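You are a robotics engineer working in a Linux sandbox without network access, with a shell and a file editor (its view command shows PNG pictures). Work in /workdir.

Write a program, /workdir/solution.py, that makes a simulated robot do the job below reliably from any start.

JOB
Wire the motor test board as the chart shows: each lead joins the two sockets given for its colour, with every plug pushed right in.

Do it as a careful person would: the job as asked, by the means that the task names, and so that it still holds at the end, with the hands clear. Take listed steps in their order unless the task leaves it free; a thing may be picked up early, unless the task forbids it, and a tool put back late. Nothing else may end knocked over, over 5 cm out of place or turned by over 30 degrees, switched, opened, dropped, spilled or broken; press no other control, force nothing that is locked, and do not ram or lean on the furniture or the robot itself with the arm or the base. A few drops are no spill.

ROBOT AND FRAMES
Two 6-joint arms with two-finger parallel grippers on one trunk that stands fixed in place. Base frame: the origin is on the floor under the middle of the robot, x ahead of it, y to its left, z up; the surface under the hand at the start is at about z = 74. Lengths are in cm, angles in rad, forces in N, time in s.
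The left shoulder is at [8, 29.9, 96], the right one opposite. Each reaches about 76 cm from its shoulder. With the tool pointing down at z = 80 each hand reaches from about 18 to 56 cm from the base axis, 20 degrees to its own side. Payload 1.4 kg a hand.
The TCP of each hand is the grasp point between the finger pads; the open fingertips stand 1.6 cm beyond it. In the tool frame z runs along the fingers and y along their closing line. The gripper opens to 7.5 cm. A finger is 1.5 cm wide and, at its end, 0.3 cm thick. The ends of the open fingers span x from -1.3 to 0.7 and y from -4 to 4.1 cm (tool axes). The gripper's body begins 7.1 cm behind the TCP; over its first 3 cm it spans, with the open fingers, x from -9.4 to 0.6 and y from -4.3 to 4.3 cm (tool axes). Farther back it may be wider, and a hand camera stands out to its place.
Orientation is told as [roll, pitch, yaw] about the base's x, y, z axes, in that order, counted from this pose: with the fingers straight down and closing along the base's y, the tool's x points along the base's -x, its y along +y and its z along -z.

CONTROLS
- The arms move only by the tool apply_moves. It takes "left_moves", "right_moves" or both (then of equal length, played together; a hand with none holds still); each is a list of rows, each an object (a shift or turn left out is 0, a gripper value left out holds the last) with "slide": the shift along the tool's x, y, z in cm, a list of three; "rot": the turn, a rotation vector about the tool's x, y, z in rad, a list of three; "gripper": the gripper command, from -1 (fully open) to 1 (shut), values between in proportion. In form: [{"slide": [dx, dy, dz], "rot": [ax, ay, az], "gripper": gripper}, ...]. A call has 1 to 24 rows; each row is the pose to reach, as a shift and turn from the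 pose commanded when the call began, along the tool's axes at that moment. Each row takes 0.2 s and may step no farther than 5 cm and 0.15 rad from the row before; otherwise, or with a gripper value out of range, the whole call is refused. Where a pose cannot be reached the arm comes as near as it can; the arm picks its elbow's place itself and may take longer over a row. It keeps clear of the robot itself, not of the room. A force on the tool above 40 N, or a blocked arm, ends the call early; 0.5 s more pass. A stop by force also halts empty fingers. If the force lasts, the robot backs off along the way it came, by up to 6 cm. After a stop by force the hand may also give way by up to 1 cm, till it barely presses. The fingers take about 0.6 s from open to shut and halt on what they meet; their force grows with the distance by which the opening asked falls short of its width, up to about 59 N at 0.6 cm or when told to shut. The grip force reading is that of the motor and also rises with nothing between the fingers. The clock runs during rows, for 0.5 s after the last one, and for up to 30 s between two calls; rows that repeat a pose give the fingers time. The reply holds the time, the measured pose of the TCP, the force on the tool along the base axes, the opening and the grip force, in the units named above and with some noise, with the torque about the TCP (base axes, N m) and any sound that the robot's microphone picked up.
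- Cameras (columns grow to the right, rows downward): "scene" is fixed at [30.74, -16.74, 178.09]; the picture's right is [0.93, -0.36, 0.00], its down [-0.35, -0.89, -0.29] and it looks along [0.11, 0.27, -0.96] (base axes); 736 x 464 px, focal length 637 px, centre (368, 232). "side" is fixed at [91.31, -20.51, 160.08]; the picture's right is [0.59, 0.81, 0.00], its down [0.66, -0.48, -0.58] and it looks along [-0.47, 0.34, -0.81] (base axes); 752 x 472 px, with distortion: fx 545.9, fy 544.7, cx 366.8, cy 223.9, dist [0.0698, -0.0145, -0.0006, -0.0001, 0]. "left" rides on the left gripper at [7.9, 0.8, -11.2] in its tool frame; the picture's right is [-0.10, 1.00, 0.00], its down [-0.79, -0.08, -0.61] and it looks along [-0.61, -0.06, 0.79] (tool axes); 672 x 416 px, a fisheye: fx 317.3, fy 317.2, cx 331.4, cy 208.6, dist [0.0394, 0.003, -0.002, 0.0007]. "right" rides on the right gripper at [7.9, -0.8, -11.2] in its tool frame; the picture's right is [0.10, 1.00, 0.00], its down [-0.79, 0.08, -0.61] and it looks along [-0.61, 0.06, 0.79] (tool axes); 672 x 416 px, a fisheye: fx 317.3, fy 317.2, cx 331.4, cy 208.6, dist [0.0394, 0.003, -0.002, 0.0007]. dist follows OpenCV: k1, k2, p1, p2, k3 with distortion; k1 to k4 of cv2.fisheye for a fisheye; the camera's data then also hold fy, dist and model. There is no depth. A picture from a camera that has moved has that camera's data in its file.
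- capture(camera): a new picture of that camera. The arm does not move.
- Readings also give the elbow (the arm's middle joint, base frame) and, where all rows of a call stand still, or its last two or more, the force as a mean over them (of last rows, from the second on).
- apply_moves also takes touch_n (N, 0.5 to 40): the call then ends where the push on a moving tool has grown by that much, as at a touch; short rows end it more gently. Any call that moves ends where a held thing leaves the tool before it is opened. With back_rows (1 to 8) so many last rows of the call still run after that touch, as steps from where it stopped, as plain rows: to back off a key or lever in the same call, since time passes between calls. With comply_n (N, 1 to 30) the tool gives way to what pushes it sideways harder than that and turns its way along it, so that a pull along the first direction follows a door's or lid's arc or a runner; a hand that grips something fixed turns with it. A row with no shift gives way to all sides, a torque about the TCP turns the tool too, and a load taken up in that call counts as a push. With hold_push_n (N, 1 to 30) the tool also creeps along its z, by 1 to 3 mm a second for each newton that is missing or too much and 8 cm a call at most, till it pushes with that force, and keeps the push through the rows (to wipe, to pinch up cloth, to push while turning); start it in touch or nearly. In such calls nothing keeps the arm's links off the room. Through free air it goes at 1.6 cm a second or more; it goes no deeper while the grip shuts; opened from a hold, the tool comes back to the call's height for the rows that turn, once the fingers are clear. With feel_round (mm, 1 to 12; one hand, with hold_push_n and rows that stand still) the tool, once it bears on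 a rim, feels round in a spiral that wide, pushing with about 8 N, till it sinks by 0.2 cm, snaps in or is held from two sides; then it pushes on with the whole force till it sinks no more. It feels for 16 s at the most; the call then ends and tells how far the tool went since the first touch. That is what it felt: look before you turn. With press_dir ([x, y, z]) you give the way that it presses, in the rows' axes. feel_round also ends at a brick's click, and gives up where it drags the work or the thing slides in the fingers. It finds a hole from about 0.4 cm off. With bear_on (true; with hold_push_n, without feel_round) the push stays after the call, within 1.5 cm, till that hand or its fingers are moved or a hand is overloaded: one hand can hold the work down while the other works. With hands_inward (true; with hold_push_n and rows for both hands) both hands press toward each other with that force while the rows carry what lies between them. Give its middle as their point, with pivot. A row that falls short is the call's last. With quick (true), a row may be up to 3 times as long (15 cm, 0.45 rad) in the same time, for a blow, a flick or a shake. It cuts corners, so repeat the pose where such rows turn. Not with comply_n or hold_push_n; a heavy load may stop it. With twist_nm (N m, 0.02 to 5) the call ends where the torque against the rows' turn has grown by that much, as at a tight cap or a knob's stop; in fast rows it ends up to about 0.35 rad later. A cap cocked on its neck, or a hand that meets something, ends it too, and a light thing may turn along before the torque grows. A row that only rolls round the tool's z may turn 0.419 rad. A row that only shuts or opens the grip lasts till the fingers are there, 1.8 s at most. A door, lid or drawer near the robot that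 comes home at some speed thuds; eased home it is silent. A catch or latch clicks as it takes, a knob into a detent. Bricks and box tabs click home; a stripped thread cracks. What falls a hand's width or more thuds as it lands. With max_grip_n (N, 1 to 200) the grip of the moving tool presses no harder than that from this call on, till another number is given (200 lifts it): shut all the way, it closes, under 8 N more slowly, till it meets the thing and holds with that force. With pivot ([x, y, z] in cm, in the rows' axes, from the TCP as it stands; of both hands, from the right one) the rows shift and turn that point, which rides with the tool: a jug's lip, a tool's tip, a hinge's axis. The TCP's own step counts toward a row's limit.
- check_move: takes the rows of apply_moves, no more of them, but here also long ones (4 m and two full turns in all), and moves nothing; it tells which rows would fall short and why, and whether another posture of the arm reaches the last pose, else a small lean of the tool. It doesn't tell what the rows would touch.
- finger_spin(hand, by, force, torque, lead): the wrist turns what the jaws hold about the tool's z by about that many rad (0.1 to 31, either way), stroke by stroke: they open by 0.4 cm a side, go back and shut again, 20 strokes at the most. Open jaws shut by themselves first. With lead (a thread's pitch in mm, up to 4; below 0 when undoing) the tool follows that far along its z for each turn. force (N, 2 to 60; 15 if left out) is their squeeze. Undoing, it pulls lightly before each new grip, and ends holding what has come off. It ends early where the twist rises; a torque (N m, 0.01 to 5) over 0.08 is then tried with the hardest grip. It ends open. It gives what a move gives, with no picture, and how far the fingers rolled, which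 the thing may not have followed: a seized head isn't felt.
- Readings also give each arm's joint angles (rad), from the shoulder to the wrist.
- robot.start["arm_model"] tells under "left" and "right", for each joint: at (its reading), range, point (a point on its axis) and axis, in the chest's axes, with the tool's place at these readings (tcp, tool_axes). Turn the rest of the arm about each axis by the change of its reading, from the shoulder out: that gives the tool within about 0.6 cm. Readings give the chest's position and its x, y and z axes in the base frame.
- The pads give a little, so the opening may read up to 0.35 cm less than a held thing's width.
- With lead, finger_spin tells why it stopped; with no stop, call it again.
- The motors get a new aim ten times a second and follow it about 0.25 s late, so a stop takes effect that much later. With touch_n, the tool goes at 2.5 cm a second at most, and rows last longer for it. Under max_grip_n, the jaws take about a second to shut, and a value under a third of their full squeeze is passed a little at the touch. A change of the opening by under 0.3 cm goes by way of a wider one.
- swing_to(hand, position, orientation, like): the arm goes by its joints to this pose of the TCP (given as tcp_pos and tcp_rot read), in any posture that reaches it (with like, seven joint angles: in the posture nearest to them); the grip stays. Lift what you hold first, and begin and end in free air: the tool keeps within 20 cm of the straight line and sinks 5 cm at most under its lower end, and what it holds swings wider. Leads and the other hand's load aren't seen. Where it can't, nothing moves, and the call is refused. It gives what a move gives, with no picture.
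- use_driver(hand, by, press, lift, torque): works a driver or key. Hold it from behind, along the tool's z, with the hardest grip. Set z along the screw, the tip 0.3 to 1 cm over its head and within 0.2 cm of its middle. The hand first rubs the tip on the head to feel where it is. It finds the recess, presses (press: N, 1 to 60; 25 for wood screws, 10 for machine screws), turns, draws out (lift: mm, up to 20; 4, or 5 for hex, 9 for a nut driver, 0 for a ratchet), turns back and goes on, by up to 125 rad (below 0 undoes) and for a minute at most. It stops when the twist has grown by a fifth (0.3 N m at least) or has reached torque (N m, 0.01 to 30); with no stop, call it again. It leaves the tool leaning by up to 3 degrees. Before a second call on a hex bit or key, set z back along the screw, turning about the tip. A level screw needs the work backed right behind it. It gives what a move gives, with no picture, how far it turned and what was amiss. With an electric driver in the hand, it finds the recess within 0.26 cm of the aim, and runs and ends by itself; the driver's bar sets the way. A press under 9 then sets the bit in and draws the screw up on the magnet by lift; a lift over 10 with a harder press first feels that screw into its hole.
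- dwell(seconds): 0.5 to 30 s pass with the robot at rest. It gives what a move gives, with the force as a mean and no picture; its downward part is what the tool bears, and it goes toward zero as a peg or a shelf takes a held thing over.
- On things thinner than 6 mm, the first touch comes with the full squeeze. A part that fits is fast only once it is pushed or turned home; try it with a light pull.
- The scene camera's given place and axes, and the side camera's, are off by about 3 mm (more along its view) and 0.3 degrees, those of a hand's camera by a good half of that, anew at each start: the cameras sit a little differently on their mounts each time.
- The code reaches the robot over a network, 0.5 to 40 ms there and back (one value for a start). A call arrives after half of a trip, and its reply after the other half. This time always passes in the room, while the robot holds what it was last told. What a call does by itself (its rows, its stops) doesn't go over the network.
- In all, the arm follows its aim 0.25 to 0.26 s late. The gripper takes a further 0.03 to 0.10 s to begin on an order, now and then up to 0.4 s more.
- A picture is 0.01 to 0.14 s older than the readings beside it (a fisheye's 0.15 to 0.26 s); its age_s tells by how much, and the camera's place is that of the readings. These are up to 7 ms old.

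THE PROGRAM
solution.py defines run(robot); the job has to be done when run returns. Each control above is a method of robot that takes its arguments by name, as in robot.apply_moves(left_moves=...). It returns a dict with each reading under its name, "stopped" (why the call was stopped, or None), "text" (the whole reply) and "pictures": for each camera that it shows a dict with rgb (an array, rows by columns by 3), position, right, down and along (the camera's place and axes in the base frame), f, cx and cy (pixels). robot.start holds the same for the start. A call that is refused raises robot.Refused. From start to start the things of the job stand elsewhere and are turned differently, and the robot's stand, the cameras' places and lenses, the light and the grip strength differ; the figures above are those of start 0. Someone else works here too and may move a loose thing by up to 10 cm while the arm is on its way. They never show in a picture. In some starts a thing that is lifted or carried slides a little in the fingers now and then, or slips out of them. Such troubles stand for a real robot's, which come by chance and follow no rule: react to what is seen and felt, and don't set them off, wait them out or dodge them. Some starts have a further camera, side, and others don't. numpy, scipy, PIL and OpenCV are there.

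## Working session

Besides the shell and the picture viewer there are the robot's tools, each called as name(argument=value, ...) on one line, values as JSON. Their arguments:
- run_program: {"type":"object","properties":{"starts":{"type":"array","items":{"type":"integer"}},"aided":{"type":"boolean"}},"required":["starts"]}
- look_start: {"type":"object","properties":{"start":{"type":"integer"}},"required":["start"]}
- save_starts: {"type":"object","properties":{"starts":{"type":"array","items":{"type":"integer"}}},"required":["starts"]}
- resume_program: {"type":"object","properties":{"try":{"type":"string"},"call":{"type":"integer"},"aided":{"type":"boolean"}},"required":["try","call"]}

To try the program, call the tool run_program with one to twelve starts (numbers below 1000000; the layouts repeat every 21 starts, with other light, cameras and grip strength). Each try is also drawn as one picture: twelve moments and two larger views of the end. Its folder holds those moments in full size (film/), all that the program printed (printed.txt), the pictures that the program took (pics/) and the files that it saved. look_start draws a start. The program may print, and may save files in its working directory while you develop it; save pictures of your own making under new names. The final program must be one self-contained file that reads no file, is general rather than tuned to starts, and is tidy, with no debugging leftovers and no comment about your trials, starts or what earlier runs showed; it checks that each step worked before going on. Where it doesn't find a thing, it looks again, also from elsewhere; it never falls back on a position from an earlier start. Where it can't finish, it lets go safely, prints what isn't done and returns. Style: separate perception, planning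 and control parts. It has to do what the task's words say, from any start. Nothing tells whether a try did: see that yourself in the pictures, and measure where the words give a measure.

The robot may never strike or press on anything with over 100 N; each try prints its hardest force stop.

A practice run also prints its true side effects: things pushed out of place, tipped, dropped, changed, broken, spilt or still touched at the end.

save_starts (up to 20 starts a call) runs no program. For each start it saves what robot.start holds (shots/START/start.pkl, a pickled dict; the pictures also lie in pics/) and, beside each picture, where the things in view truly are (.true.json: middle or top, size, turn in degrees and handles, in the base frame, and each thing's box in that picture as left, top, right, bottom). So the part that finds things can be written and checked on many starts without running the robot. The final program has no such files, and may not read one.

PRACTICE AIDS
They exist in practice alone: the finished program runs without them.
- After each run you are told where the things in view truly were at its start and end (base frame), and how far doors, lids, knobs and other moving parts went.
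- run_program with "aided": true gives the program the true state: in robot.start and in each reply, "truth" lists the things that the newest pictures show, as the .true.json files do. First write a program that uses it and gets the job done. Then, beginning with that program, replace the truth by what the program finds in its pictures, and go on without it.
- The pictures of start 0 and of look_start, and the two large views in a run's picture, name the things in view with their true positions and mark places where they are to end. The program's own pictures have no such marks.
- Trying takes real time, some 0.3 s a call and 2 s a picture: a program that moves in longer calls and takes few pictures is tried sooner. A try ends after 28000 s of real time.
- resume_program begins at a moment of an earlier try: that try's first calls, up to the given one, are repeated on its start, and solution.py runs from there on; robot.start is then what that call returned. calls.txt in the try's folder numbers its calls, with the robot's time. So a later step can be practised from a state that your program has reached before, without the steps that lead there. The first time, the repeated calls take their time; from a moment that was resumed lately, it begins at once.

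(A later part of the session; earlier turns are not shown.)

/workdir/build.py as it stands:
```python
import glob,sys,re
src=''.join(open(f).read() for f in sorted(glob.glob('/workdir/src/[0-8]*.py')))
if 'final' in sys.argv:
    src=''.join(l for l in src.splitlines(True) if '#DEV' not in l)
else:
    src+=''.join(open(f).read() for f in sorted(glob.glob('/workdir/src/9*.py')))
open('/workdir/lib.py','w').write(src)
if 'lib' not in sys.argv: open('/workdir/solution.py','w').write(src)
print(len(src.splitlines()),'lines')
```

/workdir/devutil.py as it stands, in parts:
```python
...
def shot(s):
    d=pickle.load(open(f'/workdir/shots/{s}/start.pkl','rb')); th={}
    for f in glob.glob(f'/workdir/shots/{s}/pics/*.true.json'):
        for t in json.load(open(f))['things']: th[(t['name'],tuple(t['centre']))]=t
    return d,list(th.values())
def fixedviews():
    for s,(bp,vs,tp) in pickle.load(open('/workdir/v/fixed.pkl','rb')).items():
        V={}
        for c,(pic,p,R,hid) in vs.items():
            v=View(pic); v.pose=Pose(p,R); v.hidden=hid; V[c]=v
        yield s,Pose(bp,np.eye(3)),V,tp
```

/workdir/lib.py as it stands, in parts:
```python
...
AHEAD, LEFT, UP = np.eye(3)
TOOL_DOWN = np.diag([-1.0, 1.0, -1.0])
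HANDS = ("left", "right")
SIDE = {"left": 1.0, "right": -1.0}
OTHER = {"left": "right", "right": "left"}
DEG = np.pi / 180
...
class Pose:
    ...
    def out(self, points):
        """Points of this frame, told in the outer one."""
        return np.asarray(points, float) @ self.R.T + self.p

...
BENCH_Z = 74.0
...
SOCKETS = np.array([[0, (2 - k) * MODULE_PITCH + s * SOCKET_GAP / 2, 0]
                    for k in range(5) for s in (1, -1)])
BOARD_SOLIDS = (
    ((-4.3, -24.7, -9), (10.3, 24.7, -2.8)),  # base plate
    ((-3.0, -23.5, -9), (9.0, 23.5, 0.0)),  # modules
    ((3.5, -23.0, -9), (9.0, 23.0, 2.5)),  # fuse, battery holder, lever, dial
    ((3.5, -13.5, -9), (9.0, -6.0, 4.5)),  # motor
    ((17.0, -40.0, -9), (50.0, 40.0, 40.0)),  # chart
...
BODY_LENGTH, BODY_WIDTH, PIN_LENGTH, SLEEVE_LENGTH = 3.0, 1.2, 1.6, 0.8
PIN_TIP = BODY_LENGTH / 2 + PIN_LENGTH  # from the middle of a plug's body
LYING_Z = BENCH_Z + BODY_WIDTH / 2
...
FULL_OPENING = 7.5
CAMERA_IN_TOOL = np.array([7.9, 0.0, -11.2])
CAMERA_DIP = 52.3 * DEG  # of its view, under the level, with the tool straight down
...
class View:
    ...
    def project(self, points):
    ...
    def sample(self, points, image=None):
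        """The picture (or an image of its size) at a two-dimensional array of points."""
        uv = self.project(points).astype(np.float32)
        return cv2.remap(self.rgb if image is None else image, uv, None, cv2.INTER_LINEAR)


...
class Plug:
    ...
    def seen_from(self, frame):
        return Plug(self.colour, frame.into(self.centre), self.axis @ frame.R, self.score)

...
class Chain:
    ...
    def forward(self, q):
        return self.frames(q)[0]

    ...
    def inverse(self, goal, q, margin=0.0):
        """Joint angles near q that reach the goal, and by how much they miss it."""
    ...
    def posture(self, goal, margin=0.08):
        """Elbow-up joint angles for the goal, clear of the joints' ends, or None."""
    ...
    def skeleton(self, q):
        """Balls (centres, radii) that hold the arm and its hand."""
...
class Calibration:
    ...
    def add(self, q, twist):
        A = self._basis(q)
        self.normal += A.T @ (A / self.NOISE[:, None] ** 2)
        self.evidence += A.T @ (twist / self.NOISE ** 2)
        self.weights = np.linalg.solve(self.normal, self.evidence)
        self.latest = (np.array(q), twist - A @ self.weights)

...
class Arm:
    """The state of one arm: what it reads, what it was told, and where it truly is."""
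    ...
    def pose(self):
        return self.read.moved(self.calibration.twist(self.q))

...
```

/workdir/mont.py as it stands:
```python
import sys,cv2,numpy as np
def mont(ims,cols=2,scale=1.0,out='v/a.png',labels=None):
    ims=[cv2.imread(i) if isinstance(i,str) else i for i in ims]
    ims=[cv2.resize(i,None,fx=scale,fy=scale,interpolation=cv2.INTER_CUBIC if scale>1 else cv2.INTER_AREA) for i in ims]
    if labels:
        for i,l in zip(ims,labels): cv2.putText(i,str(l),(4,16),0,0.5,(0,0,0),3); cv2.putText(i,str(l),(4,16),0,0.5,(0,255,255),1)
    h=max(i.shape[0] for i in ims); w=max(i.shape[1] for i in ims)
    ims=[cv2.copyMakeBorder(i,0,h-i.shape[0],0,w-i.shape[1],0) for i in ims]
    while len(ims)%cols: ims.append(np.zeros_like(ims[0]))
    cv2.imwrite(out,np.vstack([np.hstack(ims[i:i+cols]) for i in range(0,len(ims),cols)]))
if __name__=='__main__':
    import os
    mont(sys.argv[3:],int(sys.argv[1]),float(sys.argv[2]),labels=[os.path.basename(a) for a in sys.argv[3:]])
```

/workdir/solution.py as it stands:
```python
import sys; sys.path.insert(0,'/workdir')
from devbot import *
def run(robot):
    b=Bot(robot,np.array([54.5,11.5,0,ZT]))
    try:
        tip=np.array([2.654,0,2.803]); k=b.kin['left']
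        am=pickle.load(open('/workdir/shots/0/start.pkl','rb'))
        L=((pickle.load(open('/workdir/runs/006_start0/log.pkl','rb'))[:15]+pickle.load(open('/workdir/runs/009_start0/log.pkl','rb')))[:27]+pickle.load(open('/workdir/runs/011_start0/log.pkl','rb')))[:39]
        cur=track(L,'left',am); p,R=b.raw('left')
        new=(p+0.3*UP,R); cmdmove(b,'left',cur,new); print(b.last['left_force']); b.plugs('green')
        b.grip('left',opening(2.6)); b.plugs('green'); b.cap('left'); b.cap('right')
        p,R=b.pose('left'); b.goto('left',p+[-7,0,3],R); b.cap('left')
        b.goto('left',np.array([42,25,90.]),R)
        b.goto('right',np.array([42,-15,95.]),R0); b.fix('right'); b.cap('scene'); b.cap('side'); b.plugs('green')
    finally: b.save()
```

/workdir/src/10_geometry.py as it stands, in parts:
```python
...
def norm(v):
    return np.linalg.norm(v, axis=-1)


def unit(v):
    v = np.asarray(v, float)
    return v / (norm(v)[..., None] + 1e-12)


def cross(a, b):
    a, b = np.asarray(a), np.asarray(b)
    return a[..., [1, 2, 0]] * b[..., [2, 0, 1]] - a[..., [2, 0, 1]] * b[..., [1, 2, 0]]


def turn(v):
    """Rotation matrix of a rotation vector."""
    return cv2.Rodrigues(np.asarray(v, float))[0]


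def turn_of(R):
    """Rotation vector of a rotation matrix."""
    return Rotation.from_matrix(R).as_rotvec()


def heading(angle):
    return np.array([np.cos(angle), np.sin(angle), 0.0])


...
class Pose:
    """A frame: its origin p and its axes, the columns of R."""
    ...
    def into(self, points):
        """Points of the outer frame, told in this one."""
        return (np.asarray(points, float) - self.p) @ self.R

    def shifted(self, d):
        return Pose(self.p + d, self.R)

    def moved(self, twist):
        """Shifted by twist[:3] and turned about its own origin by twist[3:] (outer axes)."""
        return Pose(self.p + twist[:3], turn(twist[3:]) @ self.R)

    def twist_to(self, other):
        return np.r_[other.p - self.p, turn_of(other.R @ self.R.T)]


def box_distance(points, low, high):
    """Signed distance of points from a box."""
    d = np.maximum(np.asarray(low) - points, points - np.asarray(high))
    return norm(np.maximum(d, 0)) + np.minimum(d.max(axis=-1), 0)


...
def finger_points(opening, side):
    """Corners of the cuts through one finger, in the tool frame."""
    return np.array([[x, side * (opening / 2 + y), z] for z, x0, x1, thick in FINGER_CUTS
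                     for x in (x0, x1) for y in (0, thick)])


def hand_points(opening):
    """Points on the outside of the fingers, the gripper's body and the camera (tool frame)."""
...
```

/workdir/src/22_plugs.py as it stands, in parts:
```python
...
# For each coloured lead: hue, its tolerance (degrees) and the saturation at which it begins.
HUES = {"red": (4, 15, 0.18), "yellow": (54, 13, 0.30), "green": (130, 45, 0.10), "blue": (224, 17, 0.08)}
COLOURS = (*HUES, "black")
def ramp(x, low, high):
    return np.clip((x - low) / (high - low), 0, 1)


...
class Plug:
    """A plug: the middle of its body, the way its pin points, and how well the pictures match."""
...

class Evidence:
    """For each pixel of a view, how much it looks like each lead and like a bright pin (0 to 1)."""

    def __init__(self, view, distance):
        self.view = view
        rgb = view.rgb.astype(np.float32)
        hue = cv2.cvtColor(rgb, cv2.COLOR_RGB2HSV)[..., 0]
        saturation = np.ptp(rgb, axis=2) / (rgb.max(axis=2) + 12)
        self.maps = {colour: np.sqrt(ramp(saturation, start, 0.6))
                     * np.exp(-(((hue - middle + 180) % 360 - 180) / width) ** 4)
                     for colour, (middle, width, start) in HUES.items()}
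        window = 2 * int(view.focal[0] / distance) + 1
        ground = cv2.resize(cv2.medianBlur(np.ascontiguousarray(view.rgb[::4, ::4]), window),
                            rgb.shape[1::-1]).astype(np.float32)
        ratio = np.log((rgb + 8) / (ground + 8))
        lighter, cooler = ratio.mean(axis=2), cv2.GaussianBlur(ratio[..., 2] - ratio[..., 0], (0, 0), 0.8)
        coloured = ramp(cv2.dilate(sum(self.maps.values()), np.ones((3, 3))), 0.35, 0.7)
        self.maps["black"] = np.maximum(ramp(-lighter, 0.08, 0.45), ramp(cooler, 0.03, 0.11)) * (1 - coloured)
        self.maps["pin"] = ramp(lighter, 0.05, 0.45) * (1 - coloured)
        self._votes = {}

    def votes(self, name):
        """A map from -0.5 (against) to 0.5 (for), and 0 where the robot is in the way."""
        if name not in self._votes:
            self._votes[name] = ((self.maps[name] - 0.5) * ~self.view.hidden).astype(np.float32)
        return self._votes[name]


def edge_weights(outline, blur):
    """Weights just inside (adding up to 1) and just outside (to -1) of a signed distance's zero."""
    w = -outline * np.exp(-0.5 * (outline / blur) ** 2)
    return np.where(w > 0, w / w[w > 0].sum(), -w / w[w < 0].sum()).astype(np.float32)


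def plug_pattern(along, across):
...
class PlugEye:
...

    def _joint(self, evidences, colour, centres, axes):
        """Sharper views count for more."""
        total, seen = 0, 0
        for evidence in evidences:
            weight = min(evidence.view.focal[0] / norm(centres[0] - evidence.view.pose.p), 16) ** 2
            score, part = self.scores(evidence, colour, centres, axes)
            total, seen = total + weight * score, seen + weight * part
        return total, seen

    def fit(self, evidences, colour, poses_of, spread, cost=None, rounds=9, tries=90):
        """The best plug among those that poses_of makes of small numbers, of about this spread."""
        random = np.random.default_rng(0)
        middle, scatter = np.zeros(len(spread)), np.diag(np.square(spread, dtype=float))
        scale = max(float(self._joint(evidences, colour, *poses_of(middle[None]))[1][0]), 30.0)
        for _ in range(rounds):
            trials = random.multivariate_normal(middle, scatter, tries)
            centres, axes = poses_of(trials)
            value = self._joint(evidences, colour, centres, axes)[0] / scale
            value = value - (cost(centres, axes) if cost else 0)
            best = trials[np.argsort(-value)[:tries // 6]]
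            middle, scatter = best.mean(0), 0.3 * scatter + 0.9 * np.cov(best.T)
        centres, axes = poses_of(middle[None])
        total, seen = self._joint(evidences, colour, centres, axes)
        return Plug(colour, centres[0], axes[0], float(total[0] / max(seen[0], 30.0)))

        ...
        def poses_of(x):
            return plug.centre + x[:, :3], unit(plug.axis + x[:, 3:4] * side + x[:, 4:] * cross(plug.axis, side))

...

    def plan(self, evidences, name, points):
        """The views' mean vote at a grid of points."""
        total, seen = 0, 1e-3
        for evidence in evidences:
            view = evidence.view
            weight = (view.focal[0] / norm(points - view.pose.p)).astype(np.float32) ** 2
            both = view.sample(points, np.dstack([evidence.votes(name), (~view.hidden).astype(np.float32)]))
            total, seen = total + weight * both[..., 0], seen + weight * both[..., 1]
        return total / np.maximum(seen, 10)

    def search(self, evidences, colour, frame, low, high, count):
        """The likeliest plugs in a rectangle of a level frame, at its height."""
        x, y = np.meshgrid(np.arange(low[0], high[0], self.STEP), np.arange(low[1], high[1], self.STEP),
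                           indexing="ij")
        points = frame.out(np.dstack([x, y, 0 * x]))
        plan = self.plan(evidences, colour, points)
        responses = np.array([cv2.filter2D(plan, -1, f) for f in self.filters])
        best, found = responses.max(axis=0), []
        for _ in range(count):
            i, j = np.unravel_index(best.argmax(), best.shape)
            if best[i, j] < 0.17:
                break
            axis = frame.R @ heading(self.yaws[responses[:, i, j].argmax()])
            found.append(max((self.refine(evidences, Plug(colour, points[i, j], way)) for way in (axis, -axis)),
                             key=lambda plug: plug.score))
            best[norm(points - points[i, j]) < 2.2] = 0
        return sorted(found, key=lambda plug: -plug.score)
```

View /workdir/v/a.png

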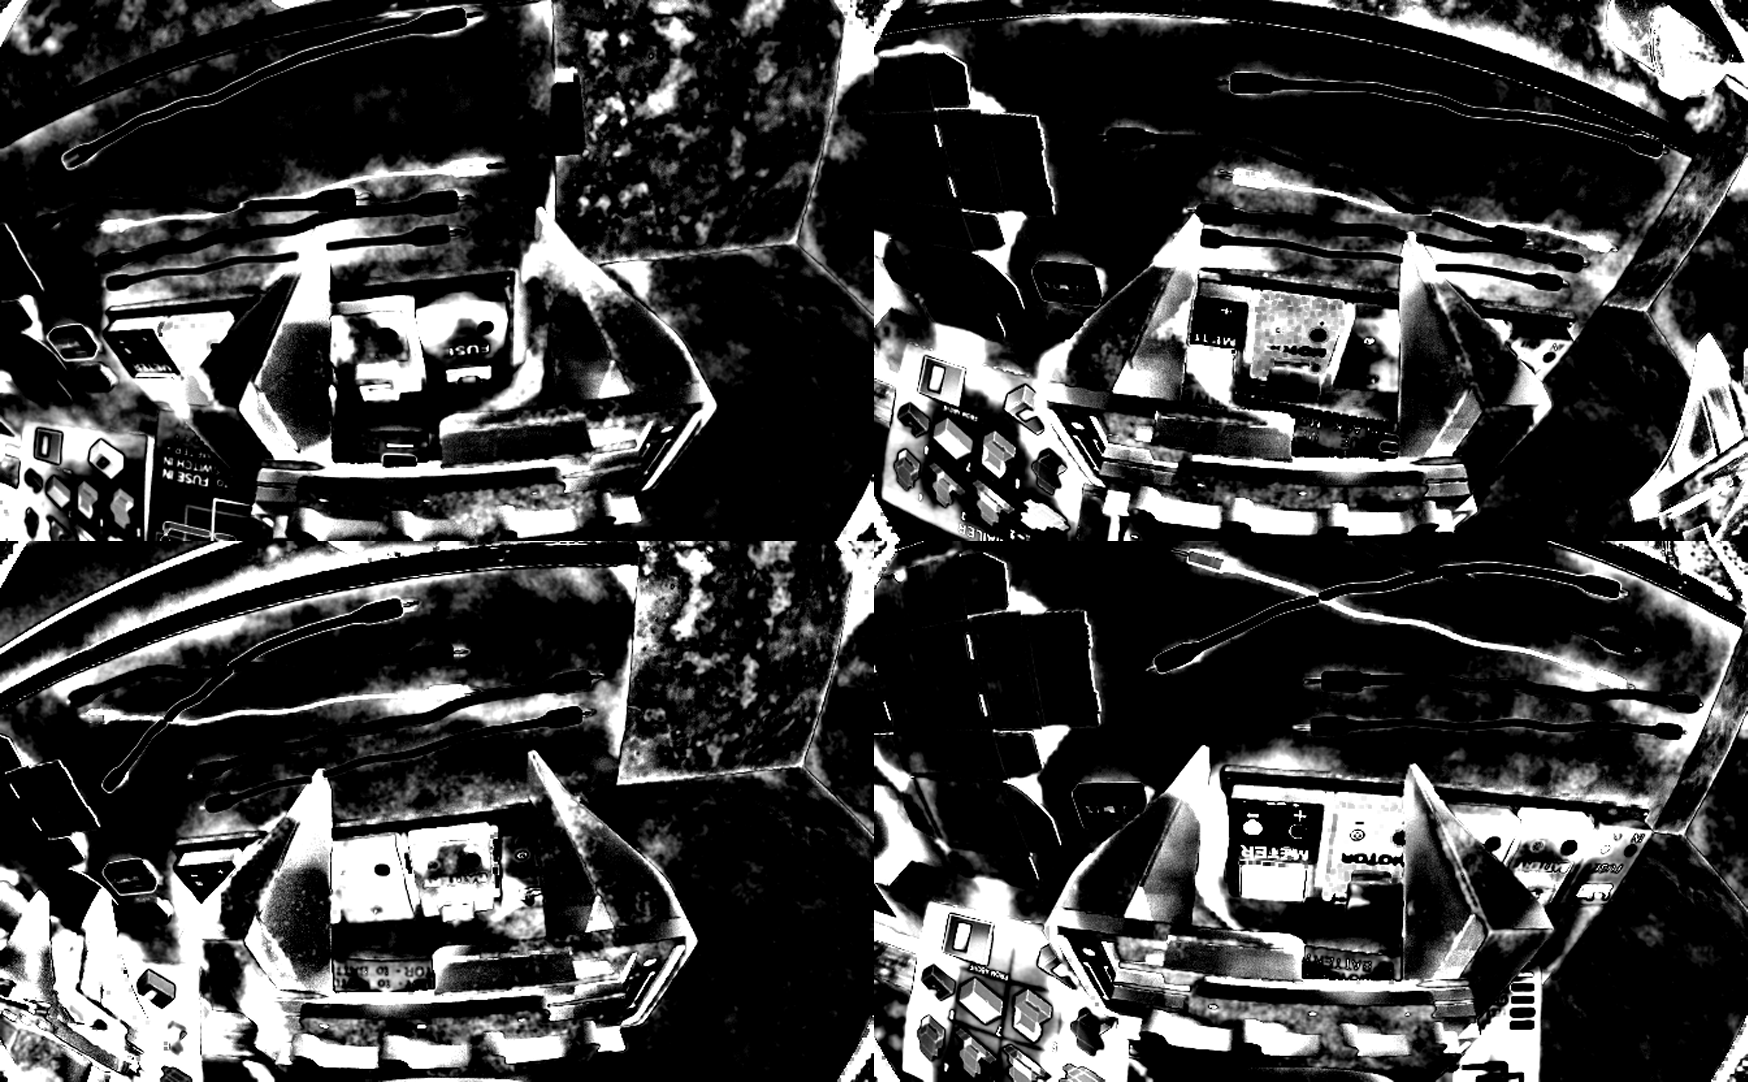

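```bash
cd /workdir; python3 - <<'E'
p='/workdir/src/22_plugs.py'; s=open(p).read()
a=s.index('class Evidence:'); b=s.index('    def votes(')
s=s[:a]+'''class Evidence:
    """For each pixel of a view, how much it looks like each lead and like a bright pin (0 to 1)."""

    def __init__(self, view, distance):
        self.view, self.maps, self._votes = view, {}, {}
        scale = view.focal[0] / distance  # pixels a cm
        rgb = view.rgb.astype(np.float32)
        hue, saturation, value = cv2.split(cv2.cvtColor(rgb, cv2.COLOR_RGB2HSV))
        chroma, coloured = saturation * value, 0
        near = np.ones((2 * int(0.35 * scale) + 1,) * 2)
        for colour, (middle, width, least) in HUES.items():
            like = np.exp(-(((hue - middle + 180) % 360 - 180) / width) ** 4) \\
                * ramp(chroma / (value + 12), least, least + 0.15)
            strength = like * chroma
            self.maps[colour] = ramp(strength / (cv2.dilate(strength, near) + 6), 0.15, 0.7)
            coloured = np.maximum(coloured, like)
        plain = 1 - cv2.dilate(coloured, np.ones((3, 3)))
        ratio = self._against_ground(rgb, plain * ~view.hidden, scale)
        lighter, cooler = ratio.mean(axis=2), cv2.GaussianBlur(ratio[..., 2] - ratio[..., 0], (0, 0), 0.7)
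        self.maps["black"] = np.maximum(ramp(-lighter, 0.08, 0.45), ramp(cooler, 0.04, 0.12)) * plain
        self.maps["pin"] = ramp(lighter, 0.05, 0.45) * plain

    @staticmethod
    def _against_ground(rgb, usable, scale):
        """The logarithm of each pixel over the ground round it."""
        size, level = rgb.shape[1::-1], np.log(rgb + 8)
        grey = np.ascontiguousarray(rgb[::4, ::4].mean(axis=2).astype(np.uint8))
        usual = cv2.resize(cv2.medianBlur(grey, 2 * int(scale) + 1), size).astype(np.float32)
        weight = (usable * np.exp(-((level.mean(axis=2) - np.log(usual + 8)) / 0.15) ** 2) + 1e-3)[..., None]
        small = cv2.resize(np.dstack([level * weight, weight]), None, fx=0.25, fy=0.25, interpolation=cv2.INTER_AREA)
        ground = cv2.resize(cv2.GaussianBlur(small, (0, 0), 0.4 * scale), size)
        return level - ground[..., :3] / ground[..., 3:]

'''+s[b:]
a=s.index('def edge_weights'); b=s.index('    def _joint(')
s=s[:a]+'''def edge_weights(outline, blur, where):
    """Weights just inside (adding up to 1) and just outside (to -1) of a signed distance's zero."""
    w = -outline * np.exp(-0.5 * (outline / blur) ** 2) * where
    return np.where(w > 0, w / w[w > 0].sum(), -w / w[w < 0].sum()).astype(np.float32)


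def plug_parts(along, across):
    """Weights over a plug's picture for its two sides, front, shoulders, tail and pin."""
    end, off = BODY_LENGTH / 2, np.abs(across)
    flank, within = off - BODY_WIDTH / 2 - 0.05, np.abs(along) < end - 0.1
    return np.array([
        edge_weights(flank, 0.3, within & (across > 0.15)),
        edge_weights(flank, 0.3, within & (across < -0.15)),
        edge_weights(along - end, 0.4, off < 0.6),
        edge_weights(-along - end, 0.35, (off > 0.4) & (off < 0.65)),
        edge_weights(off - np.interp(along, (-2.6, -1.5), (0.26, 0.45)), 0.3, (along < -1.7) & (along > -3.5)),
        edge_weights(off - 0.24, 0.25, (along > end + 0.3) & (along < PIN_TIP))])


class PlugEye:
    """Finds plugs and fits their poses to several views at once."""

    ALONG, ACROSS = np.arange(-3.4, 3.3, 0.2), np.arange(-1.4, 1.41, 0.175)
    SHARES = np.array([0.22, 0.22, 0.22, 0.08, 0.13, 0.13])  # of the parts, in a plug's score
    STEP = 0.2  # cm a pixel, of the plan in which plugs are sought

    def __init__(self):
        self.parts = plug_parts(*np.meshgrid(self.ALONG, self.ACROSS, indexing="ij")).reshape(6, -1).T
        u, v = np.meshgrid(*[np.arange(-19, 20) * self.STEP] * 2, indexing="ij")
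        self.yaws = np.arange(32) * np.pi / 16
        self.filters = [plug_parts(u * np.cos(a) + v * np.sin(a), v * np.cos(a) - u * np.sin(a))
                        * self.SHARES[:, None, None].astype(np.float32) for a in self.yaws]

    def scores(self, evidence, colour, centres, axes):
        """For each pose and part, how well one view bears it out (1 at best) and how much of it is
        in view."""
        view = evidence.view
        sight = unit(centres - view.pose.p)
        side = cross(axes, sight)
        slant = np.minimum(np.abs((axes * sight).sum(1)) / (norm(side) + 1e-6), 1.5)
        along = self.ALONG + 0.5 * slant[:, None] * np.interp(
            self.ALONG, (-2.6, -1.5, 1.5, 3.1), (0, -1, 1, 0))
        spine = view.project(centres[:, None] + along[..., None] * axes[:, None])
        rib = (view.project(centres + 0.5 * unit(side)) - view.project(centres - 0.5 * unit(side)))
        uv = (spine[:, :, None] + self.ACROSS[:, None] * rib[:, None, None]).reshape(len(centres), -1, 2)
        votes = cv2.remap(evidence.votes(colour), uv.astype(np.float32), None, cv2.INTER_LINEAR)
        return (np.c_[votes[..., 0] @ self.parts[:, :5], votes[..., 1] @ self.parts[:, 5]],
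                votes[..., 2] @ np.abs(self.parts) / 2)

'''+s[b:]
a=s.index('    def votes('); b=s.index('def edge_weights')
s=s[:a]+'''    def votes(self, colour):
        """Three layers: for (0.5) or against (-0.5) the lead, the same for a pin, and in view."""
        if colour not in self._votes:
            layers = np.dstack([self.maps[colour] - 0.5, self.maps["pin"] - 0.5, np.ones_like(self.maps["pin"])])
            self._votes[colour] = (layers * ~self.view.hidden[..., None]).astype(np.float32)
        return self._votes[colour]


'''+s[b:]
s=s.replace('''        scale = max(float(self._joint(evidences, colour, *poses_of(middle[None]))[1][0]), 30.0)''','''        scale = max(self._joint(evidences, colour, *poses_of(middle[None]))[1][0] @ self.SHARES, 30.0)''')
s=s.replace('''value = self._joint(evidences, colour, centres, axes)[0] / scale''','''value = self._joint(evidences, colour, centres, axes)[0] @ self.SHARES / scale''')
s=s.replace('''        return Plug(colour, centres[0], axes[0], float(total[0] / max(seen[0], 30.0)))''','''        parts = total[0] / np.maximum(seen[0], 30.0)
        plug = Plug(colour, centres[0], axes[0], float(parts @ self.SHARES + parts[[0, 1, 2, 4]].min()) / 2)
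        plug.parts = parts  #DEV
        return plug''')
a=s.index('    def plan('); b=s.index('    def search(')
s=s[:a]+'''    def plan(self, evidences, colour, points):
        """The views' mean votes at a grid of points."""
        total = sum(evidence.view.sample(points, evidence.votes(colour))
                    * (evidence.view.focal[0] / norm(points - evidence.view.pose.p)[..., None]) ** 2
                    for evidence in evidences)
        return (total[..., :2] / np.maximum(total[..., 2:], 10)).astype(np.float32)

'''+s[b:]
s=s.replace('''        responses = np.array([cv2.filter2D(plan, -1, f) for f in self.filters])''','''        responses = np.array([cv2.filter2D(plan[..., 0], -1, f[:5].sum(0)) + cv2.filter2D(plan[..., 1], -1, f[5])
                              for f in self.filters])''')
s=s.replace('HUES = {"red": (4, 15, 0.18), "yellow": (54, 13, 0.30), "green": (130, 45, 0.10), "blue": (224, 17, 0.08)}','HUES = {"red": (4, 15, 0.2), "yellow": (54, 13, 0.3), "green": (130, 45, 0.13), "blue": (224, 17, 0.15)}')
open(p,'w').write(s)
E
python3 build.py lib
cat > /tmp/t7.py <<'E'
import sys; sys.path.insert(0,'/workdir')
from devutil import *
pe=PlugEye(); R={}; F={}; ims=[]; M={}; PP={}; FP={}
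for s,b,V,tp in fixedviews():
    if s>=30: break
    t=time.time(); ev=[Evidence(V[h],35) for h in HANDS]; fr=Pose([*b.p[:2],LYING_Z+.1],b.R)
    for c in COLOURS:
        fs=pe.search(ev,c,fr,(-28,-38),(-4.5,27),3 if c!='black' else 5); used=set()
        for col,p,a in tp:
            if col!=c or a is None: continue
            vis=max(pe.scores(e,c,p[None],a[None])[1][0].min() for e in ev)
            k=min(range(len(fs)),key=lambda i:norm(fs[i].centre-p)) if fs else None
            if k is None or norm(fs[k].centre-p)>1.5:
                if vis>.8: M.setdefault(c,[]).append(s)
                continue
            used.add(k); f=fs[k]; d=f.centre-p
            if vis>.8: R.setdefault(c,[]).append([f.score,d@a,d@np.cross(UP,a),d[2],np.degrees(np.arctan2(np.cross(a,f.axis)[2],a@f.axis)),np.degrees(f.axis[2])]); PP.setdefault(c,[]).append(f.parts)
        for k,f in enumerate(fs):
            if k not in used and min(norm(f.centre-p) for col,p,a in tp if col==c)>3: F.setdefault(c,[]).append((round(f.score,2),s,*b.into(f.centre)[:2].round().tolist())); FP.setdefault(c,[]).append(f.parts)
    if s in(2,6): ims+= [np.clip(ev[0].maps['black']*255,0,255).astype(np.uint8)[:260],np.clip(ev[1].maps['black']*255,0,255).astype(np.uint8)[:260]]
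    if s==2: ims+= [np.clip(sum(ev[k].maps[c] for c in HUES)*255,0,255).astype(np.uint8)[:260] for k in(0,1)]
print(time.time()-t)
for c in R: print(c,len(R[c]),'missed',M.get(c),'\n',np.percentile(R[c],[0,10,50,90,100],axis=0).T.round(2).tolist(),'\n parts',np.percentile(PP[c],10,axis=0),np.median(PP[c],0),'\n false',sorted(F.get(c,[]))[::-1][:5],np.median(FP[c],0))
mont(ims,2,1.2,out='/workdir/v/a.png')
E
python3 /tmp/t7.py
```

```text
788 lines
2.6216118335723877
red 60 missed None 
 [[0.65, 0.77, 0.84, 0.88, 0.89], [-0.16, -0.1, -0.01, 0.06, 0.12], [-0.1, -0.05, 0.01, 0.06, 0.13], [0.02, 0.03, 0.06, 0.11, 0.15], [-2.57, -1.46, 0.11, 1.54, 2.11], [-0.91, -0.52, -0.15, 0.08, 0.87]] 
 parts [0.825 0.846 0.78  0.555 0.881 0.08 ] [0.909 0.918 0.895 0.709 0.911 0.358] 
 false [(0.33, 24, -10.0, 1.0), (0.33, 5, -21.0, 5.0), (0.28, 23, -15.0, -3.0), (0.26, 2, -15.0, -3.0)] [ 0.451  0.363  0.281  0.126  0.554 -0.   ]
yellow 60 missed None 
 [[0.29, 0.78, 0.84, 0.87, 0.89], [-0.7, -0.1, -0.02, 0.04, 0.12], [-0.16, -0.08, -0.01, 0.03, 0.1], [0.03, 0.04, 0.06, 0.1, 0.39], [-2.61, -1.48, -0.36, 1.11, 3.16], [-2.15, -0.73, -0.21, 0.06, 0.35]] 
 parts [0.828 0.838 0.785 0.49  0.88  0.109] [0.891 0.911 0.878 0.688 0.903 0.36 ] 
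 false [(0.31, 15, -11.0, -3.0), (0.3, 27, -15.0, 9.0), (0.3, 24, -13.0, 4.0), (0.26, 4, -10.0, -19.0), (0.24, 25, -10.0, -16.0)] [ 0.141  0.697  0.309  0.12   0.806 -0.   ]
green 60 missed None 
 [[0.72, 0.77, 0.83, 0.85, 0.87], [-0.42, -0.13, -0.02, 0.05, 0.09], [-0.1, -0.06, -0.01, 0.03, 0.09], [0.02, 0.03, 0.05, 0.09, 0.27], [-1.7, -1.16, 0.24, 1.66, 3.42], [-1.62, -0.71, -0.19, 0.1, 1.36]] 
 parts [0.842 0.824 0.813 0.462 0.855 0.126] [0.883 0.892 0.877 0.677 0.88  0.37 ] 
 false [(0.35, 10, -7.0, 4.0), (0.27, 15, -8.0, 0.0), (0.22, 24, -7.0, 4.0), (0.21, 3, -28.0, -34.0), (0.19, 12, -28.0, -34.0)] [ 0.07   0.667  0.281  0.064  0.765 -0.002]
blue 56 missed None 
 [[0.63, 0.7, 0.82, 0.85, 0.88], [-0.38, -0.12, -0.04, 0.01, 0.08], [-0.1, -0.06, 0.0, 0.05, 0.09], [0.02, 0.03, 0.05, 0.11, 0.48], [-2.27, -1.18, 0.01, 1.23, 3.31], [-4.6, -1.96, -0.41, 0.05, 0.84]] 
 parts [0.795 0.805 0.713 0.42  0.849 0.068] [0.9   0.902 0.86  0.577 0.884 0.283] 
 false [(0.21, 3, -28.0, -34.0), (0.19, 12, -28.0, -34.0), (0.18, 14, -28.0, -33.0), (0.14, 20, -23.0, 0.0)] [0.    0.948 0.365 0.102 0.536 0.166]
black 57 missed [6, 9, 27] 
 [[0.42, 0.51, 0.59, 0.67, 0.7], [-0.5, -0.17, -0.09, 0.03, 0.13], [-0.37, -0.1, -0.02, 0.06, 0.08], [-0.05, 0.02, 0.04, 0.07, 0.12], [-171.12, -1.46, -0.05, 1.74, 2.86], [-0.38, -0.15, 0.1, 0.5, 1.0]] 
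 parts [0.525 0.572 0.504 0.293 0.634 0.137] [0.692 0.71  0.6   0.501 0.77  0.348] 
 false [(0.65, 8, -27.0, 7.0), (0.6, 25, -27.0, -9.0), (0.52, 13, -26.0, 18.0), (0.5, 9, -27.0, 12.0), (0.48, 29, -27.0, 7.0)] [ 0.714  0.764  0.256  0.148  0.559 -0.   ]
```

View /workdir/v/a.png

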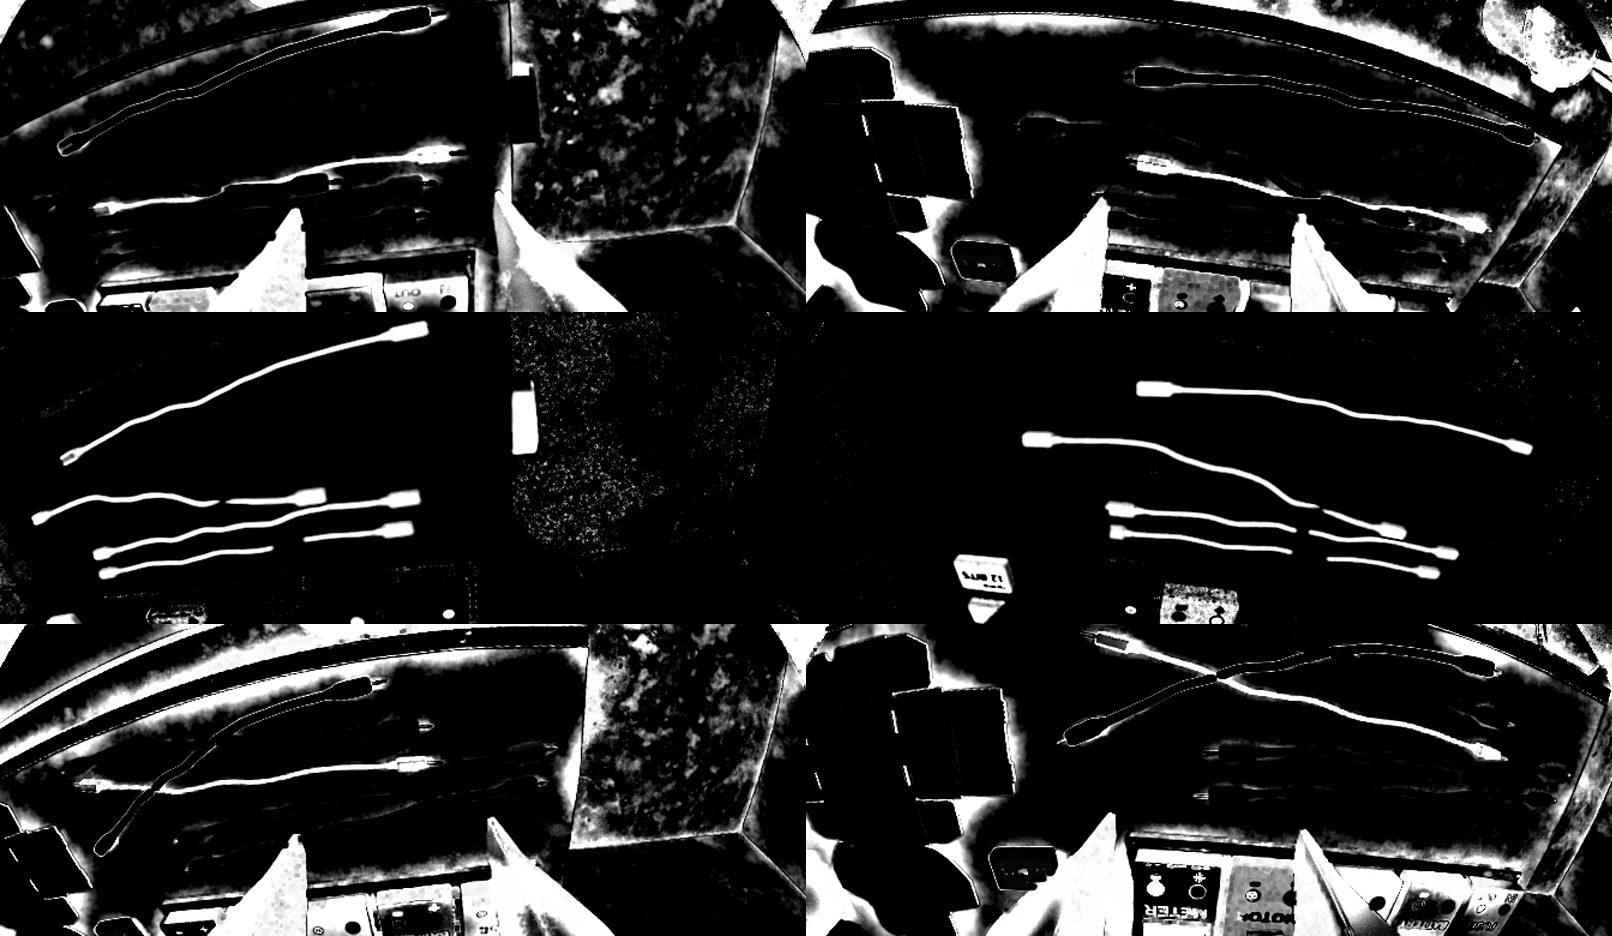

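```bash
cd /workdir; python3 - <<'E'
p='/workdir/src/22_plugs.py'; s=open(p).read()
a=s.index('        size, level = rgb.shape'); b=s.index('        small = cv2.resize(np.dstack([level')
s=s[:a]+'''        size, level = rgb.shape[1::-1], np.log(rgb + 8)
        weight = usable
        for layer, tolerance in ((level.mean(axis=2) - 4.2, 0.15), (level[..., 2] - level[..., 0], 0.08)):
            coded = np.clip(128 + 80 * layer[::4, ::4], 0, 255).astype(np.uint8)
            usual = (cv2.resize(cv2.medianBlur(coded, 2 * int(scale) + 1), size) - 127.5) / 80
            weight = weight * np.exp(-((layer - usual) / tolerance) ** 2)
        weight = (weight + 1e-3).astype(np.float32)[..., None]
'''+s[b:]
open(p,'w').write(s)
E
python3 build.py lib; python3 /tmp/t7.py | tail -4
```

```text
791 lines
black 58 missed [6, 27] 
 [[0.38, 0.5, 0.6, 0.67, 0.7], [-1.18, -0.17, -0.08, 0.02, 0.13], [-0.39, -0.09, -0.01, 0.06, 0.09], [-0.06, 0.02, 0.04, 0.07, 0.15], [-171.09, -1.43, -0.15, 1.78, 161.78], [-0.6, -0.13, 0.08, 0.48, 0.88]] 
 parts [0.534 0.582 0.502 0.286 0.621 0.129] [0.691 0.714 0.608 0.488 0.772 0.343] 
 false [(0.46, 26, -27.0, 26.0), (0.4, 16, -27.0, 25.0), (0.38, 23, -26.0, 27.0), (0.38, 9, -13.0, -35.0), (0.37, 27, -27.0, -25.0)] [ 0.65   0.332  0.299  0.111  0.74  -0.   ]
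```

```bash
cd /workdir; cat > src/40_planning.py <<'E'


# ----------------------------------------------------------------------------------------------
# Planning: poses
# ----------------------------------------------------------------------------------------------

LEAN = 30 * DEG  # of the hand along a lying plug
GRIP_BACK, GRIP_RISE = 0.75, 1.1  # of the TCP, from the middle of the plug
PICK_OPENING = 2.5
LOOK_RISE = 4.5  # of the hand over its grasp, for a last look
STATION = np.array([-6.5, 0, 4.5])  # of the pin's tip from its socket, while the plug is measured


def tool_axes(z, x):
    z = unit(z)
    x = unit(x - z * (x @ z))
    return np.array([x, cross(z, x), z]).T


def grasp_pose(plug, lean=LEAN, swing=0.0):
    """The hand leans back over the cable, with its camera on the side of the pin."""
    axis = turn(swing * UP) @ plug.axis
    up = unit(UP - axis * axis[2])
    pose = Pose(plug.centre - GRIP_BACK * axis + GRIP_RISE * up,
                tool_axes(axis * np.sin(lean) - up * np.cos(lean), axis * np.cos(lean) + up * np.sin(lean)))
    tips = pose.out(finger_points(PICK_OPENING, 1)[:4])
    return pose.shifted(max(0.0, BENCH_Z + 0.1 - tips[:, 2].min()) * UP)


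def upright_pose(held, tip, yaw):
    """The tool's pose in which the held plug points down with its tip at a point."""
    R = tool_axes(-UP, heading(yaw + np.pi / 2)) @ tool_axes(held.axis, LEFT).T
    return Pose(tip - R @ held.tip, R)


def look_pose(eye, target, offset):
    """The tool's pose with its camera at a point, seeing the target this far above the middle."""
    sight = unit(target - eye)
    ahead = unit(sight * (1, 1, 0))
    lean = CAMERA_DIP + offset - np.arcsin(-sight[2])
    R = tool_axes(ahead * np.sin(lean) - UP * np.cos(lean), -ahead * np.cos(lean) - UP * np.sin(lean))
    return Pose(eye - R @ CAMERA_IN_TOOL, R)


@dataclass
class Stop:
    """A true pose of a tool, and the joint angles there."""
    pose: Pose
    q: np.ndarray


# ----------------------------------------------------------------------------------------------
# Planning: room, routes and the order of the work
# ----------------------------------------------------------------------------------------------

class Planner:
    """Knows the board and what stands in it, and plans for both arms."""

    def __init__(self, arms, board, chart):
        self.arms, self.board, self.chart = arms, board, chart
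        self.seated = set()

    @property
    def yaw(self):
        return turn_of(self.board.R)[2]

    def socket(self, index):
        return self.board.out(SOCKETS[index])

    def room(self, pose, opening):
        """The least distance of a hand from the board, the plugs in it and the bench."""
        points = pose.out(hand_points(opening))
        solids = BOARD_SOLIDS + tuple((SOCKETS[i] - (0.8, 0.8, 0), SOCKETS[i] + (0.8, 0.8, 5)) for i in self.seated)
        low, high = np.array(solids).transpose(1, 0, 2)
        fingertips = norm(points - pose.p) < 3.5
        return min(box_distance(self.board.into(points)[:, None], low, high).min(),
                   (points[:, 2] - BENCH_Z + 2.0 * fingertips).min())

    def stop(self, hand, pose, margin=0.08):
        q = self.arms[hand].chain.posture(pose, margin)
        return None if q is None else Stop(pose, q)

    def here(self, hand):
        return Stop(self.arms[hand].pose, self.arms[hand].q)

    def apart(self, stops):
        """The gap between the two arms."""
        (a, ra), (b, rb) = (self.arms[hand].chain.skeleton(stops[hand].q) for hand in HANDS)
        return (norm(a[:, None] - b) - ra[:, None] - rb).min()

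    def route(self, hand, start, goal, opening, stride):
        """Stops, a row apart, on a way that keeps clear of the board. The TCP goes straight, or over
        a hump, while the tool turns as the joints would."""
        chain, best = self.arms[hand].chain, None
        need = min(2.0, self.room(start.pose, opening), self.room(goal.pose, opening)) - 0.2
        s = np.linspace(0, 1, 25)
        joints = start.q + s[:, None] * (goal.q - start.q)
        first, last = (turn_of(stop.pose.R @ chain.forward(stop.q).R.T) for stop in (start, goal))
        turns = [turn(first + t * (last - first)) @ chain.forward(q).R for t, q in zip(s, joints)]
        for hump in (0, 3 * UP, 6 * UP - 2 * AHEAD, 10 * UP - 4 * AHEAD):
            line = start.pose.p + s[:, None] * (goal.pose.p - start.pose.p) + np.sin(np.pi * s)[:, None] * hump
            stops = []
            for p, R, q in zip(line, turns, joints):
                q, miss = chain.inverse(Pose(p, R), q, 0.05)
                stops.append(Stop(Pose(p, R) if miss < 0.05 else chain.forward(q), q))
            stops[0], stops[-1] = start, goal
            room = min(self.room(stop.pose, opening) for stop in stops)
            if best is None or room > best[0]:
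                best = room, stops
            if room >= need:
                break
        return paced(best[1], stride)

    def together(self, routes):
        """The routes, one held back for as long as it takes to keep the arms apart; or None."""
        routes = {hand: routes.get(hand, [self.here(hand)]) for hand in HANDS}
        need = min(3.0, *(self.apart({hand: routes[hand][i] for hand in HANDS}) for i in (0, -1))) - 0.5
        for wait, late in itertools.product((0, 4, 8, 14, 30), HANDS):
            timed = {hand: [route[0]] * wait * (hand == late) + route for hand, route in routes.items()}
            rows = range(max(map(len, timed.values())))
            if all(self.apart({hand: route[min(i, len(route) - 1)] for hand, route in timed.items()}) >= need
                   for i in rows):
                return timed
        return None

    def survey(self, hand, shift=(0, 0, 0)):
        """High over the leads, looking at them and at the board."""
        for back in (29, 27, 25, 22, 19):
            for height in (33, 30, 27):
                eye = self.board.out(np.array([-back, SIDE[hand] * 15, height]) + shift)
                stop = self.stop(hand, look_pose(eye, eye + self.board.R @ (1, 0, -1), -5 * DEG))
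                if stop:
                    return stop
        return self.aside(hand)

    def aside(self, hand):
        return self.stop(hand, Pose((33, SIDE[hand] * 40, 97), TOOL_DOWN))

    def watch(self, hand, target, holder):
        """From beside a held plug, clear of the stops of the arm that holds it."""
        for distance, rise, swing in itertools.product((21, 23, 26), (30, 38), (0, 12, -12, 24)):
            way = turn(SIDE[hand] * swing * DEG * UP) @ self.board.R @ (SIDE[hand] * LEFT)
            eye = target + distance * (way * np.cos(rise * DEG) + UP * np.sin(rise * DEG))
            stop = self.stop(hand, look_pose(eye, target, 10 * DEG))
            if (stop and self.room(stop.pose, FULL_OPENING) > 2.0
                    and all(self.apart({hand: stop, OTHER[hand]: other}) > 1.5 for other in holder)):
                return stop
        return None

    def approach(self, hand, held, index):
        """The way the hand faces when it brings a plug to this socket, or None."""
        for yaw in self.yaw - SIDE[hand] * np.array([0, 10, -10, 20, 30, 40]) * DEG:
            poses = [upright_pose(held, self.socket(index) + offset, yaw)
                     for offset in (STATION, -PIN_LENGTH * UP)]
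            if all(self.stop(hand, pose, 0.3) for pose in poses) and self.room(poses[1], PICK_OPENING) > 0:
                return yaw
        return None

    def grasp(self, hand, plug, leans=(LEAN, 26 * DEG)):
        """The lean and swing of the plainest grasp that has room and is in reach, or None."""
        for lean, swing in itertools.product(leans, np.array([0, 8, -8, 16, -16, 24, -24]) * DEG):
            pose = grasp_pose(plug, lean, swing)
            if (self.room(pose, PICK_OPENING) > 0.6 and self.stop(hand, pose)
                    and self.stop(hand, pose.shifted(LOOK_RISE * UP))):
                return lean, swing
        return None


def paced(stops, stride, swing=0.125):
    """The same way in steps of at most a stride, a swing and a joint's pace; gentle at the ends."""
    twists = [a.pose.twist_to(b.pose) for a, b in zip(stops, stops[1:])]
    effort = np.r_[0, np.cumsum([max(norm(t[:3]) / stride, norm(t[3:]) / swing, np.abs(a.q - b.q).max() / 0.2, 1e-6)
                                 for t, a, b in zip(twists, stops, stops[1:])])]
    steps = np.r_[0.5, np.ones(int(effort[-1])), 0.5]
    result = [stops[0]]
    for at in np.interp(np.cumsum(steps)[:-1] / steps.sum() * effort[-1], effort, np.arange(len(stops))):
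        i, t = int(at), at % 1
        result.append(Stop(stops[i].pose.moved(t * twists[i]), stops[i].q + t * (stops[i + 1].q - stops[i].q)))
    return result + [stops[-1]]
E
python3 build.py lib
cat > /tmp/t8.py <<'E'
import sys; sys.path.insert(0,'/workdir')
from devutil import *
CH={'red':(0,2),'yellow':(1,4),'green':(5,8),'blue':(6,9),'black':(3,7)}
held=Plug('x',np.zeros(3),AHEAD).seen_from(grasp_pose(Plug('x',np.array([0,0,74.6]),AHEAD)).shifted(-74.6*UP)); print(held,held.tip)
seen=set()
for s,b,V,tp in fixedviews():
    if s>20: break
    d,_=shot(s); arms={h:Arm(h,d) for h in HANDS}; P=Planner(arms,b,CH); out=[]
    for c,p,a in sorted(tp,key=lambda t:(t[0],-t[1][1])):
        if a is None: continue
        g={h:P.grasp(h,Plug(c,p,a)) for h in HANDS}; nat='left' if a[1]>0 else 'right'
        if g[nat] is None or g[nat]!=(LEAN,0): out.append(f"{c}{nat[0].upper()}{b.into(p)[:2].round()}:"+' '.join(h[0]+('-' if v is None else str(np.degrees(v).round())) for h,v in g.items()))
    print(s,b.p[:2],*out)
    if tuple(b.p) not in seen:
        seen.add(tuple(b.p))
        for h in HANDS:
            r=[]
            for i in range(10):
                y=P.approach(h,held,i)
                if y is None: r.append('--'); continue
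                st=[P.stop(h,upright_pose(held,P.socket(i)+o,y)) for o in(STATION,0*UP)]
                w=P.watch(OTHER[h],P.socket(i)+STATION,st)
                r.append(f'{np.degrees(y):.0f}'+('!' if w is None else f'({norm(w.pose.out(CAMERA_IN_TOOL)-P.socket(i)-STATION):.0f})'))
            print('      ',h,*r,'survey',b.into(P.survey(h).pose.out(CAMERA_IN_TOOL)).round())
E
time python3 /tmp/t8.py
```

```text
970 lines
Plug(colour='x', centre=array([0.1  , 0.   , 1.328]), axis=array([0.866, 0.   , 0.5  ]), score=0.0) [2.784 0.    2.878]
0 [54.5 11.5] blackR[-16. -13.]:l[ 30. -16.] r[30. 16.]
       left 0! 0! 0! 0! 0! 0! 0! 0! 0! 0! survey [-29.  15.  33.]
       right -- -- 30! 10! 0! 0! 0! 0! 0! 0! survey [-29. -15.  30.]
1 [49.5  1.5]
       left 0! 0! 0! 0! 0! 0! 0! 0! 0! 0! survey [-29.  15.  33.]
       right 20! 0! 0! 0! 0! 0! 0! 0! 0! 0! survey [-29. -15.  33.]
2 [54.5  1.5] greenL[-9. 17.]:l[30. -8.] r- greenR[ -8. -20.]:l- r[30.  8.]
       left 0! 0! 0! 0! 0! 0! 0! 0! 0! -20! survey [-29.  15.  33.]
       right 30! 10! 0! 0! 0! 0! 0! 0! 0! 0! survey [-29. -15.  33.]
3 [54.5 -3.5] blueL[-24.   8.]:l[ 30. -16.] r[30.  8.] greenL[-7. 16.]:l[30. -8.] r- greenR[ -6. -21.]:l- r- redL[-9.  6.]:l- r-
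       left 0! 0! 0! 0! 0! 0! 0! 0! -20! -- survey [-29.  15.  33.]
       right 10! 0! 0! 0! 0! 0! 0! 0! 0! 0! survey [-29. -15.  33.]
4 [49.5  6.5] greenL[-6. 18.]:l- r- greenR[ -7. -19.]:l- r[30. 16.]
       left 0! 0! 0! 0! 0! 0! 0! 0! 0! 0! survey [-29.  15.  33.]
       right 40(26) 20! 0! 0! 0! 0! 0! 0! 0! 0! survey [-29. -15.  33.]
5 [54.5  1.5] greenL[-7. 11.]:l[30. -8.] r- greenR[ -9. -26.]:l- r[30.  8.]
6 [49.5 -3.5]
       left 0! 0! 0! 0! 0! 0! 0! 0! -10! -20! survey [-29.  15.  33.]
       right 0! 0! 0! 0! 0! 0! 0! 0! 0! 0! survey [-29. -15.  33.]
7 [49.5  6.5] greenL[-8. 19.]:l[30. -8.] r-
8 [44.5  6.5]
       left -40(26) -40(26) 10! 0! 0! 0! 0! 0! 0! 0! survey [-29.  15.  33.]
       right 30! 10! 0! 0! 0! 0! 0! 0! 0! 0! survey [-29. -15.  33.]
9 [49.5  1.5] greenL[-6. 17.]:l- r- greenR[ -6. -20.]:l- r-
10 [54.5 11.5] greenL[-7. 18.]:l[30. -8.] r- greenR[ -6. -19.]:l- r- yellowR[-11. -21.]:l- r[30.  8.]
11 [44.5 11.5] greenL[-7. 21.]:l- r- greenR[ -7. -16.]:l- r[30.  8.]
       left -30! -40! -- 10! 0! 0! 0! 0! 0! 0! survey [-29.  15.  33.]
       right -- 30! 10! 0! 0! 0! 0! 0! 0! 0! survey [-29. -15.  33.]
12 [44.5 11.5]
13 [44.5 -3.5] greenL[-7. 18.]:l[30. -8.] r- greenR[ -7. -19.]:l- r[30.  8.]
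       left 10! 0! 0! 0! 0! 0! 0! 0! 0! -10! survey [-29.  15.  33.]
       right 0! 0! 0! 0! 0! 0! 0! 0! -10! 40(26) survey [-29. -15.  33.]
14 [54.5 -3.5] redL[-21.   6.]:l[ 30. -16.] r[30. 16.]
15 [54.5 -8.5] blackL[-16.   9.]:l[ 30. -24.] r[30.  8.] greenL[-7. 21.]:l[30. -8.] r- greenR[ -8. -16.]:l- r[30.  8.] yellowL[-11.  11.]:l[ 30. -24.] r- yellowR[ -6. -26.]:l- r-
       left 0! 0! 0! 0! 0! 0! 0! -20! -- -- survey [-29.  15.  30.]
       right 0! 0! 0! 0! 0! 0! 0! 0! 0! 0! survey [-29. -15.  33.]
16 [49.5 11.5] greenL[-7. 22.]:l[30. -8.] r- greenR[ -7. -16.]:l- r[30. 24.] redR[-20. -17.]:l[30.  0.] r[30.  8.] yellowR[-11. -19.]:l- r[30.  8.]
       left 0! 0! 0! 0! 0! 0! 0! 0! 0! 0! survey [-29.  15.  33.]
       right -- -- 20! 0! 0! 0! 0! 0! 0! 0! survey [-29. -15.  30.]
17 [54.5  1.5] greenR[ -8. -22.]:l- r[30.  8.]
18 [49.5  6.5] greenR[ -8. -19.]:l- r[30.  8.]
19 [49.5  1.5] greenL[-9. 15.]:l[30. -8.] r- greenR[ -7. -22.]:l- r[30.  8.]
20 [44.5 11.5] greenL[-7.  7.]:l[ 30. -16.] r- greenR[ -4. -30.]:l- r[26. 24.]
real	0m32.816s
user	0m32.533s
sys	0m0.425s
```

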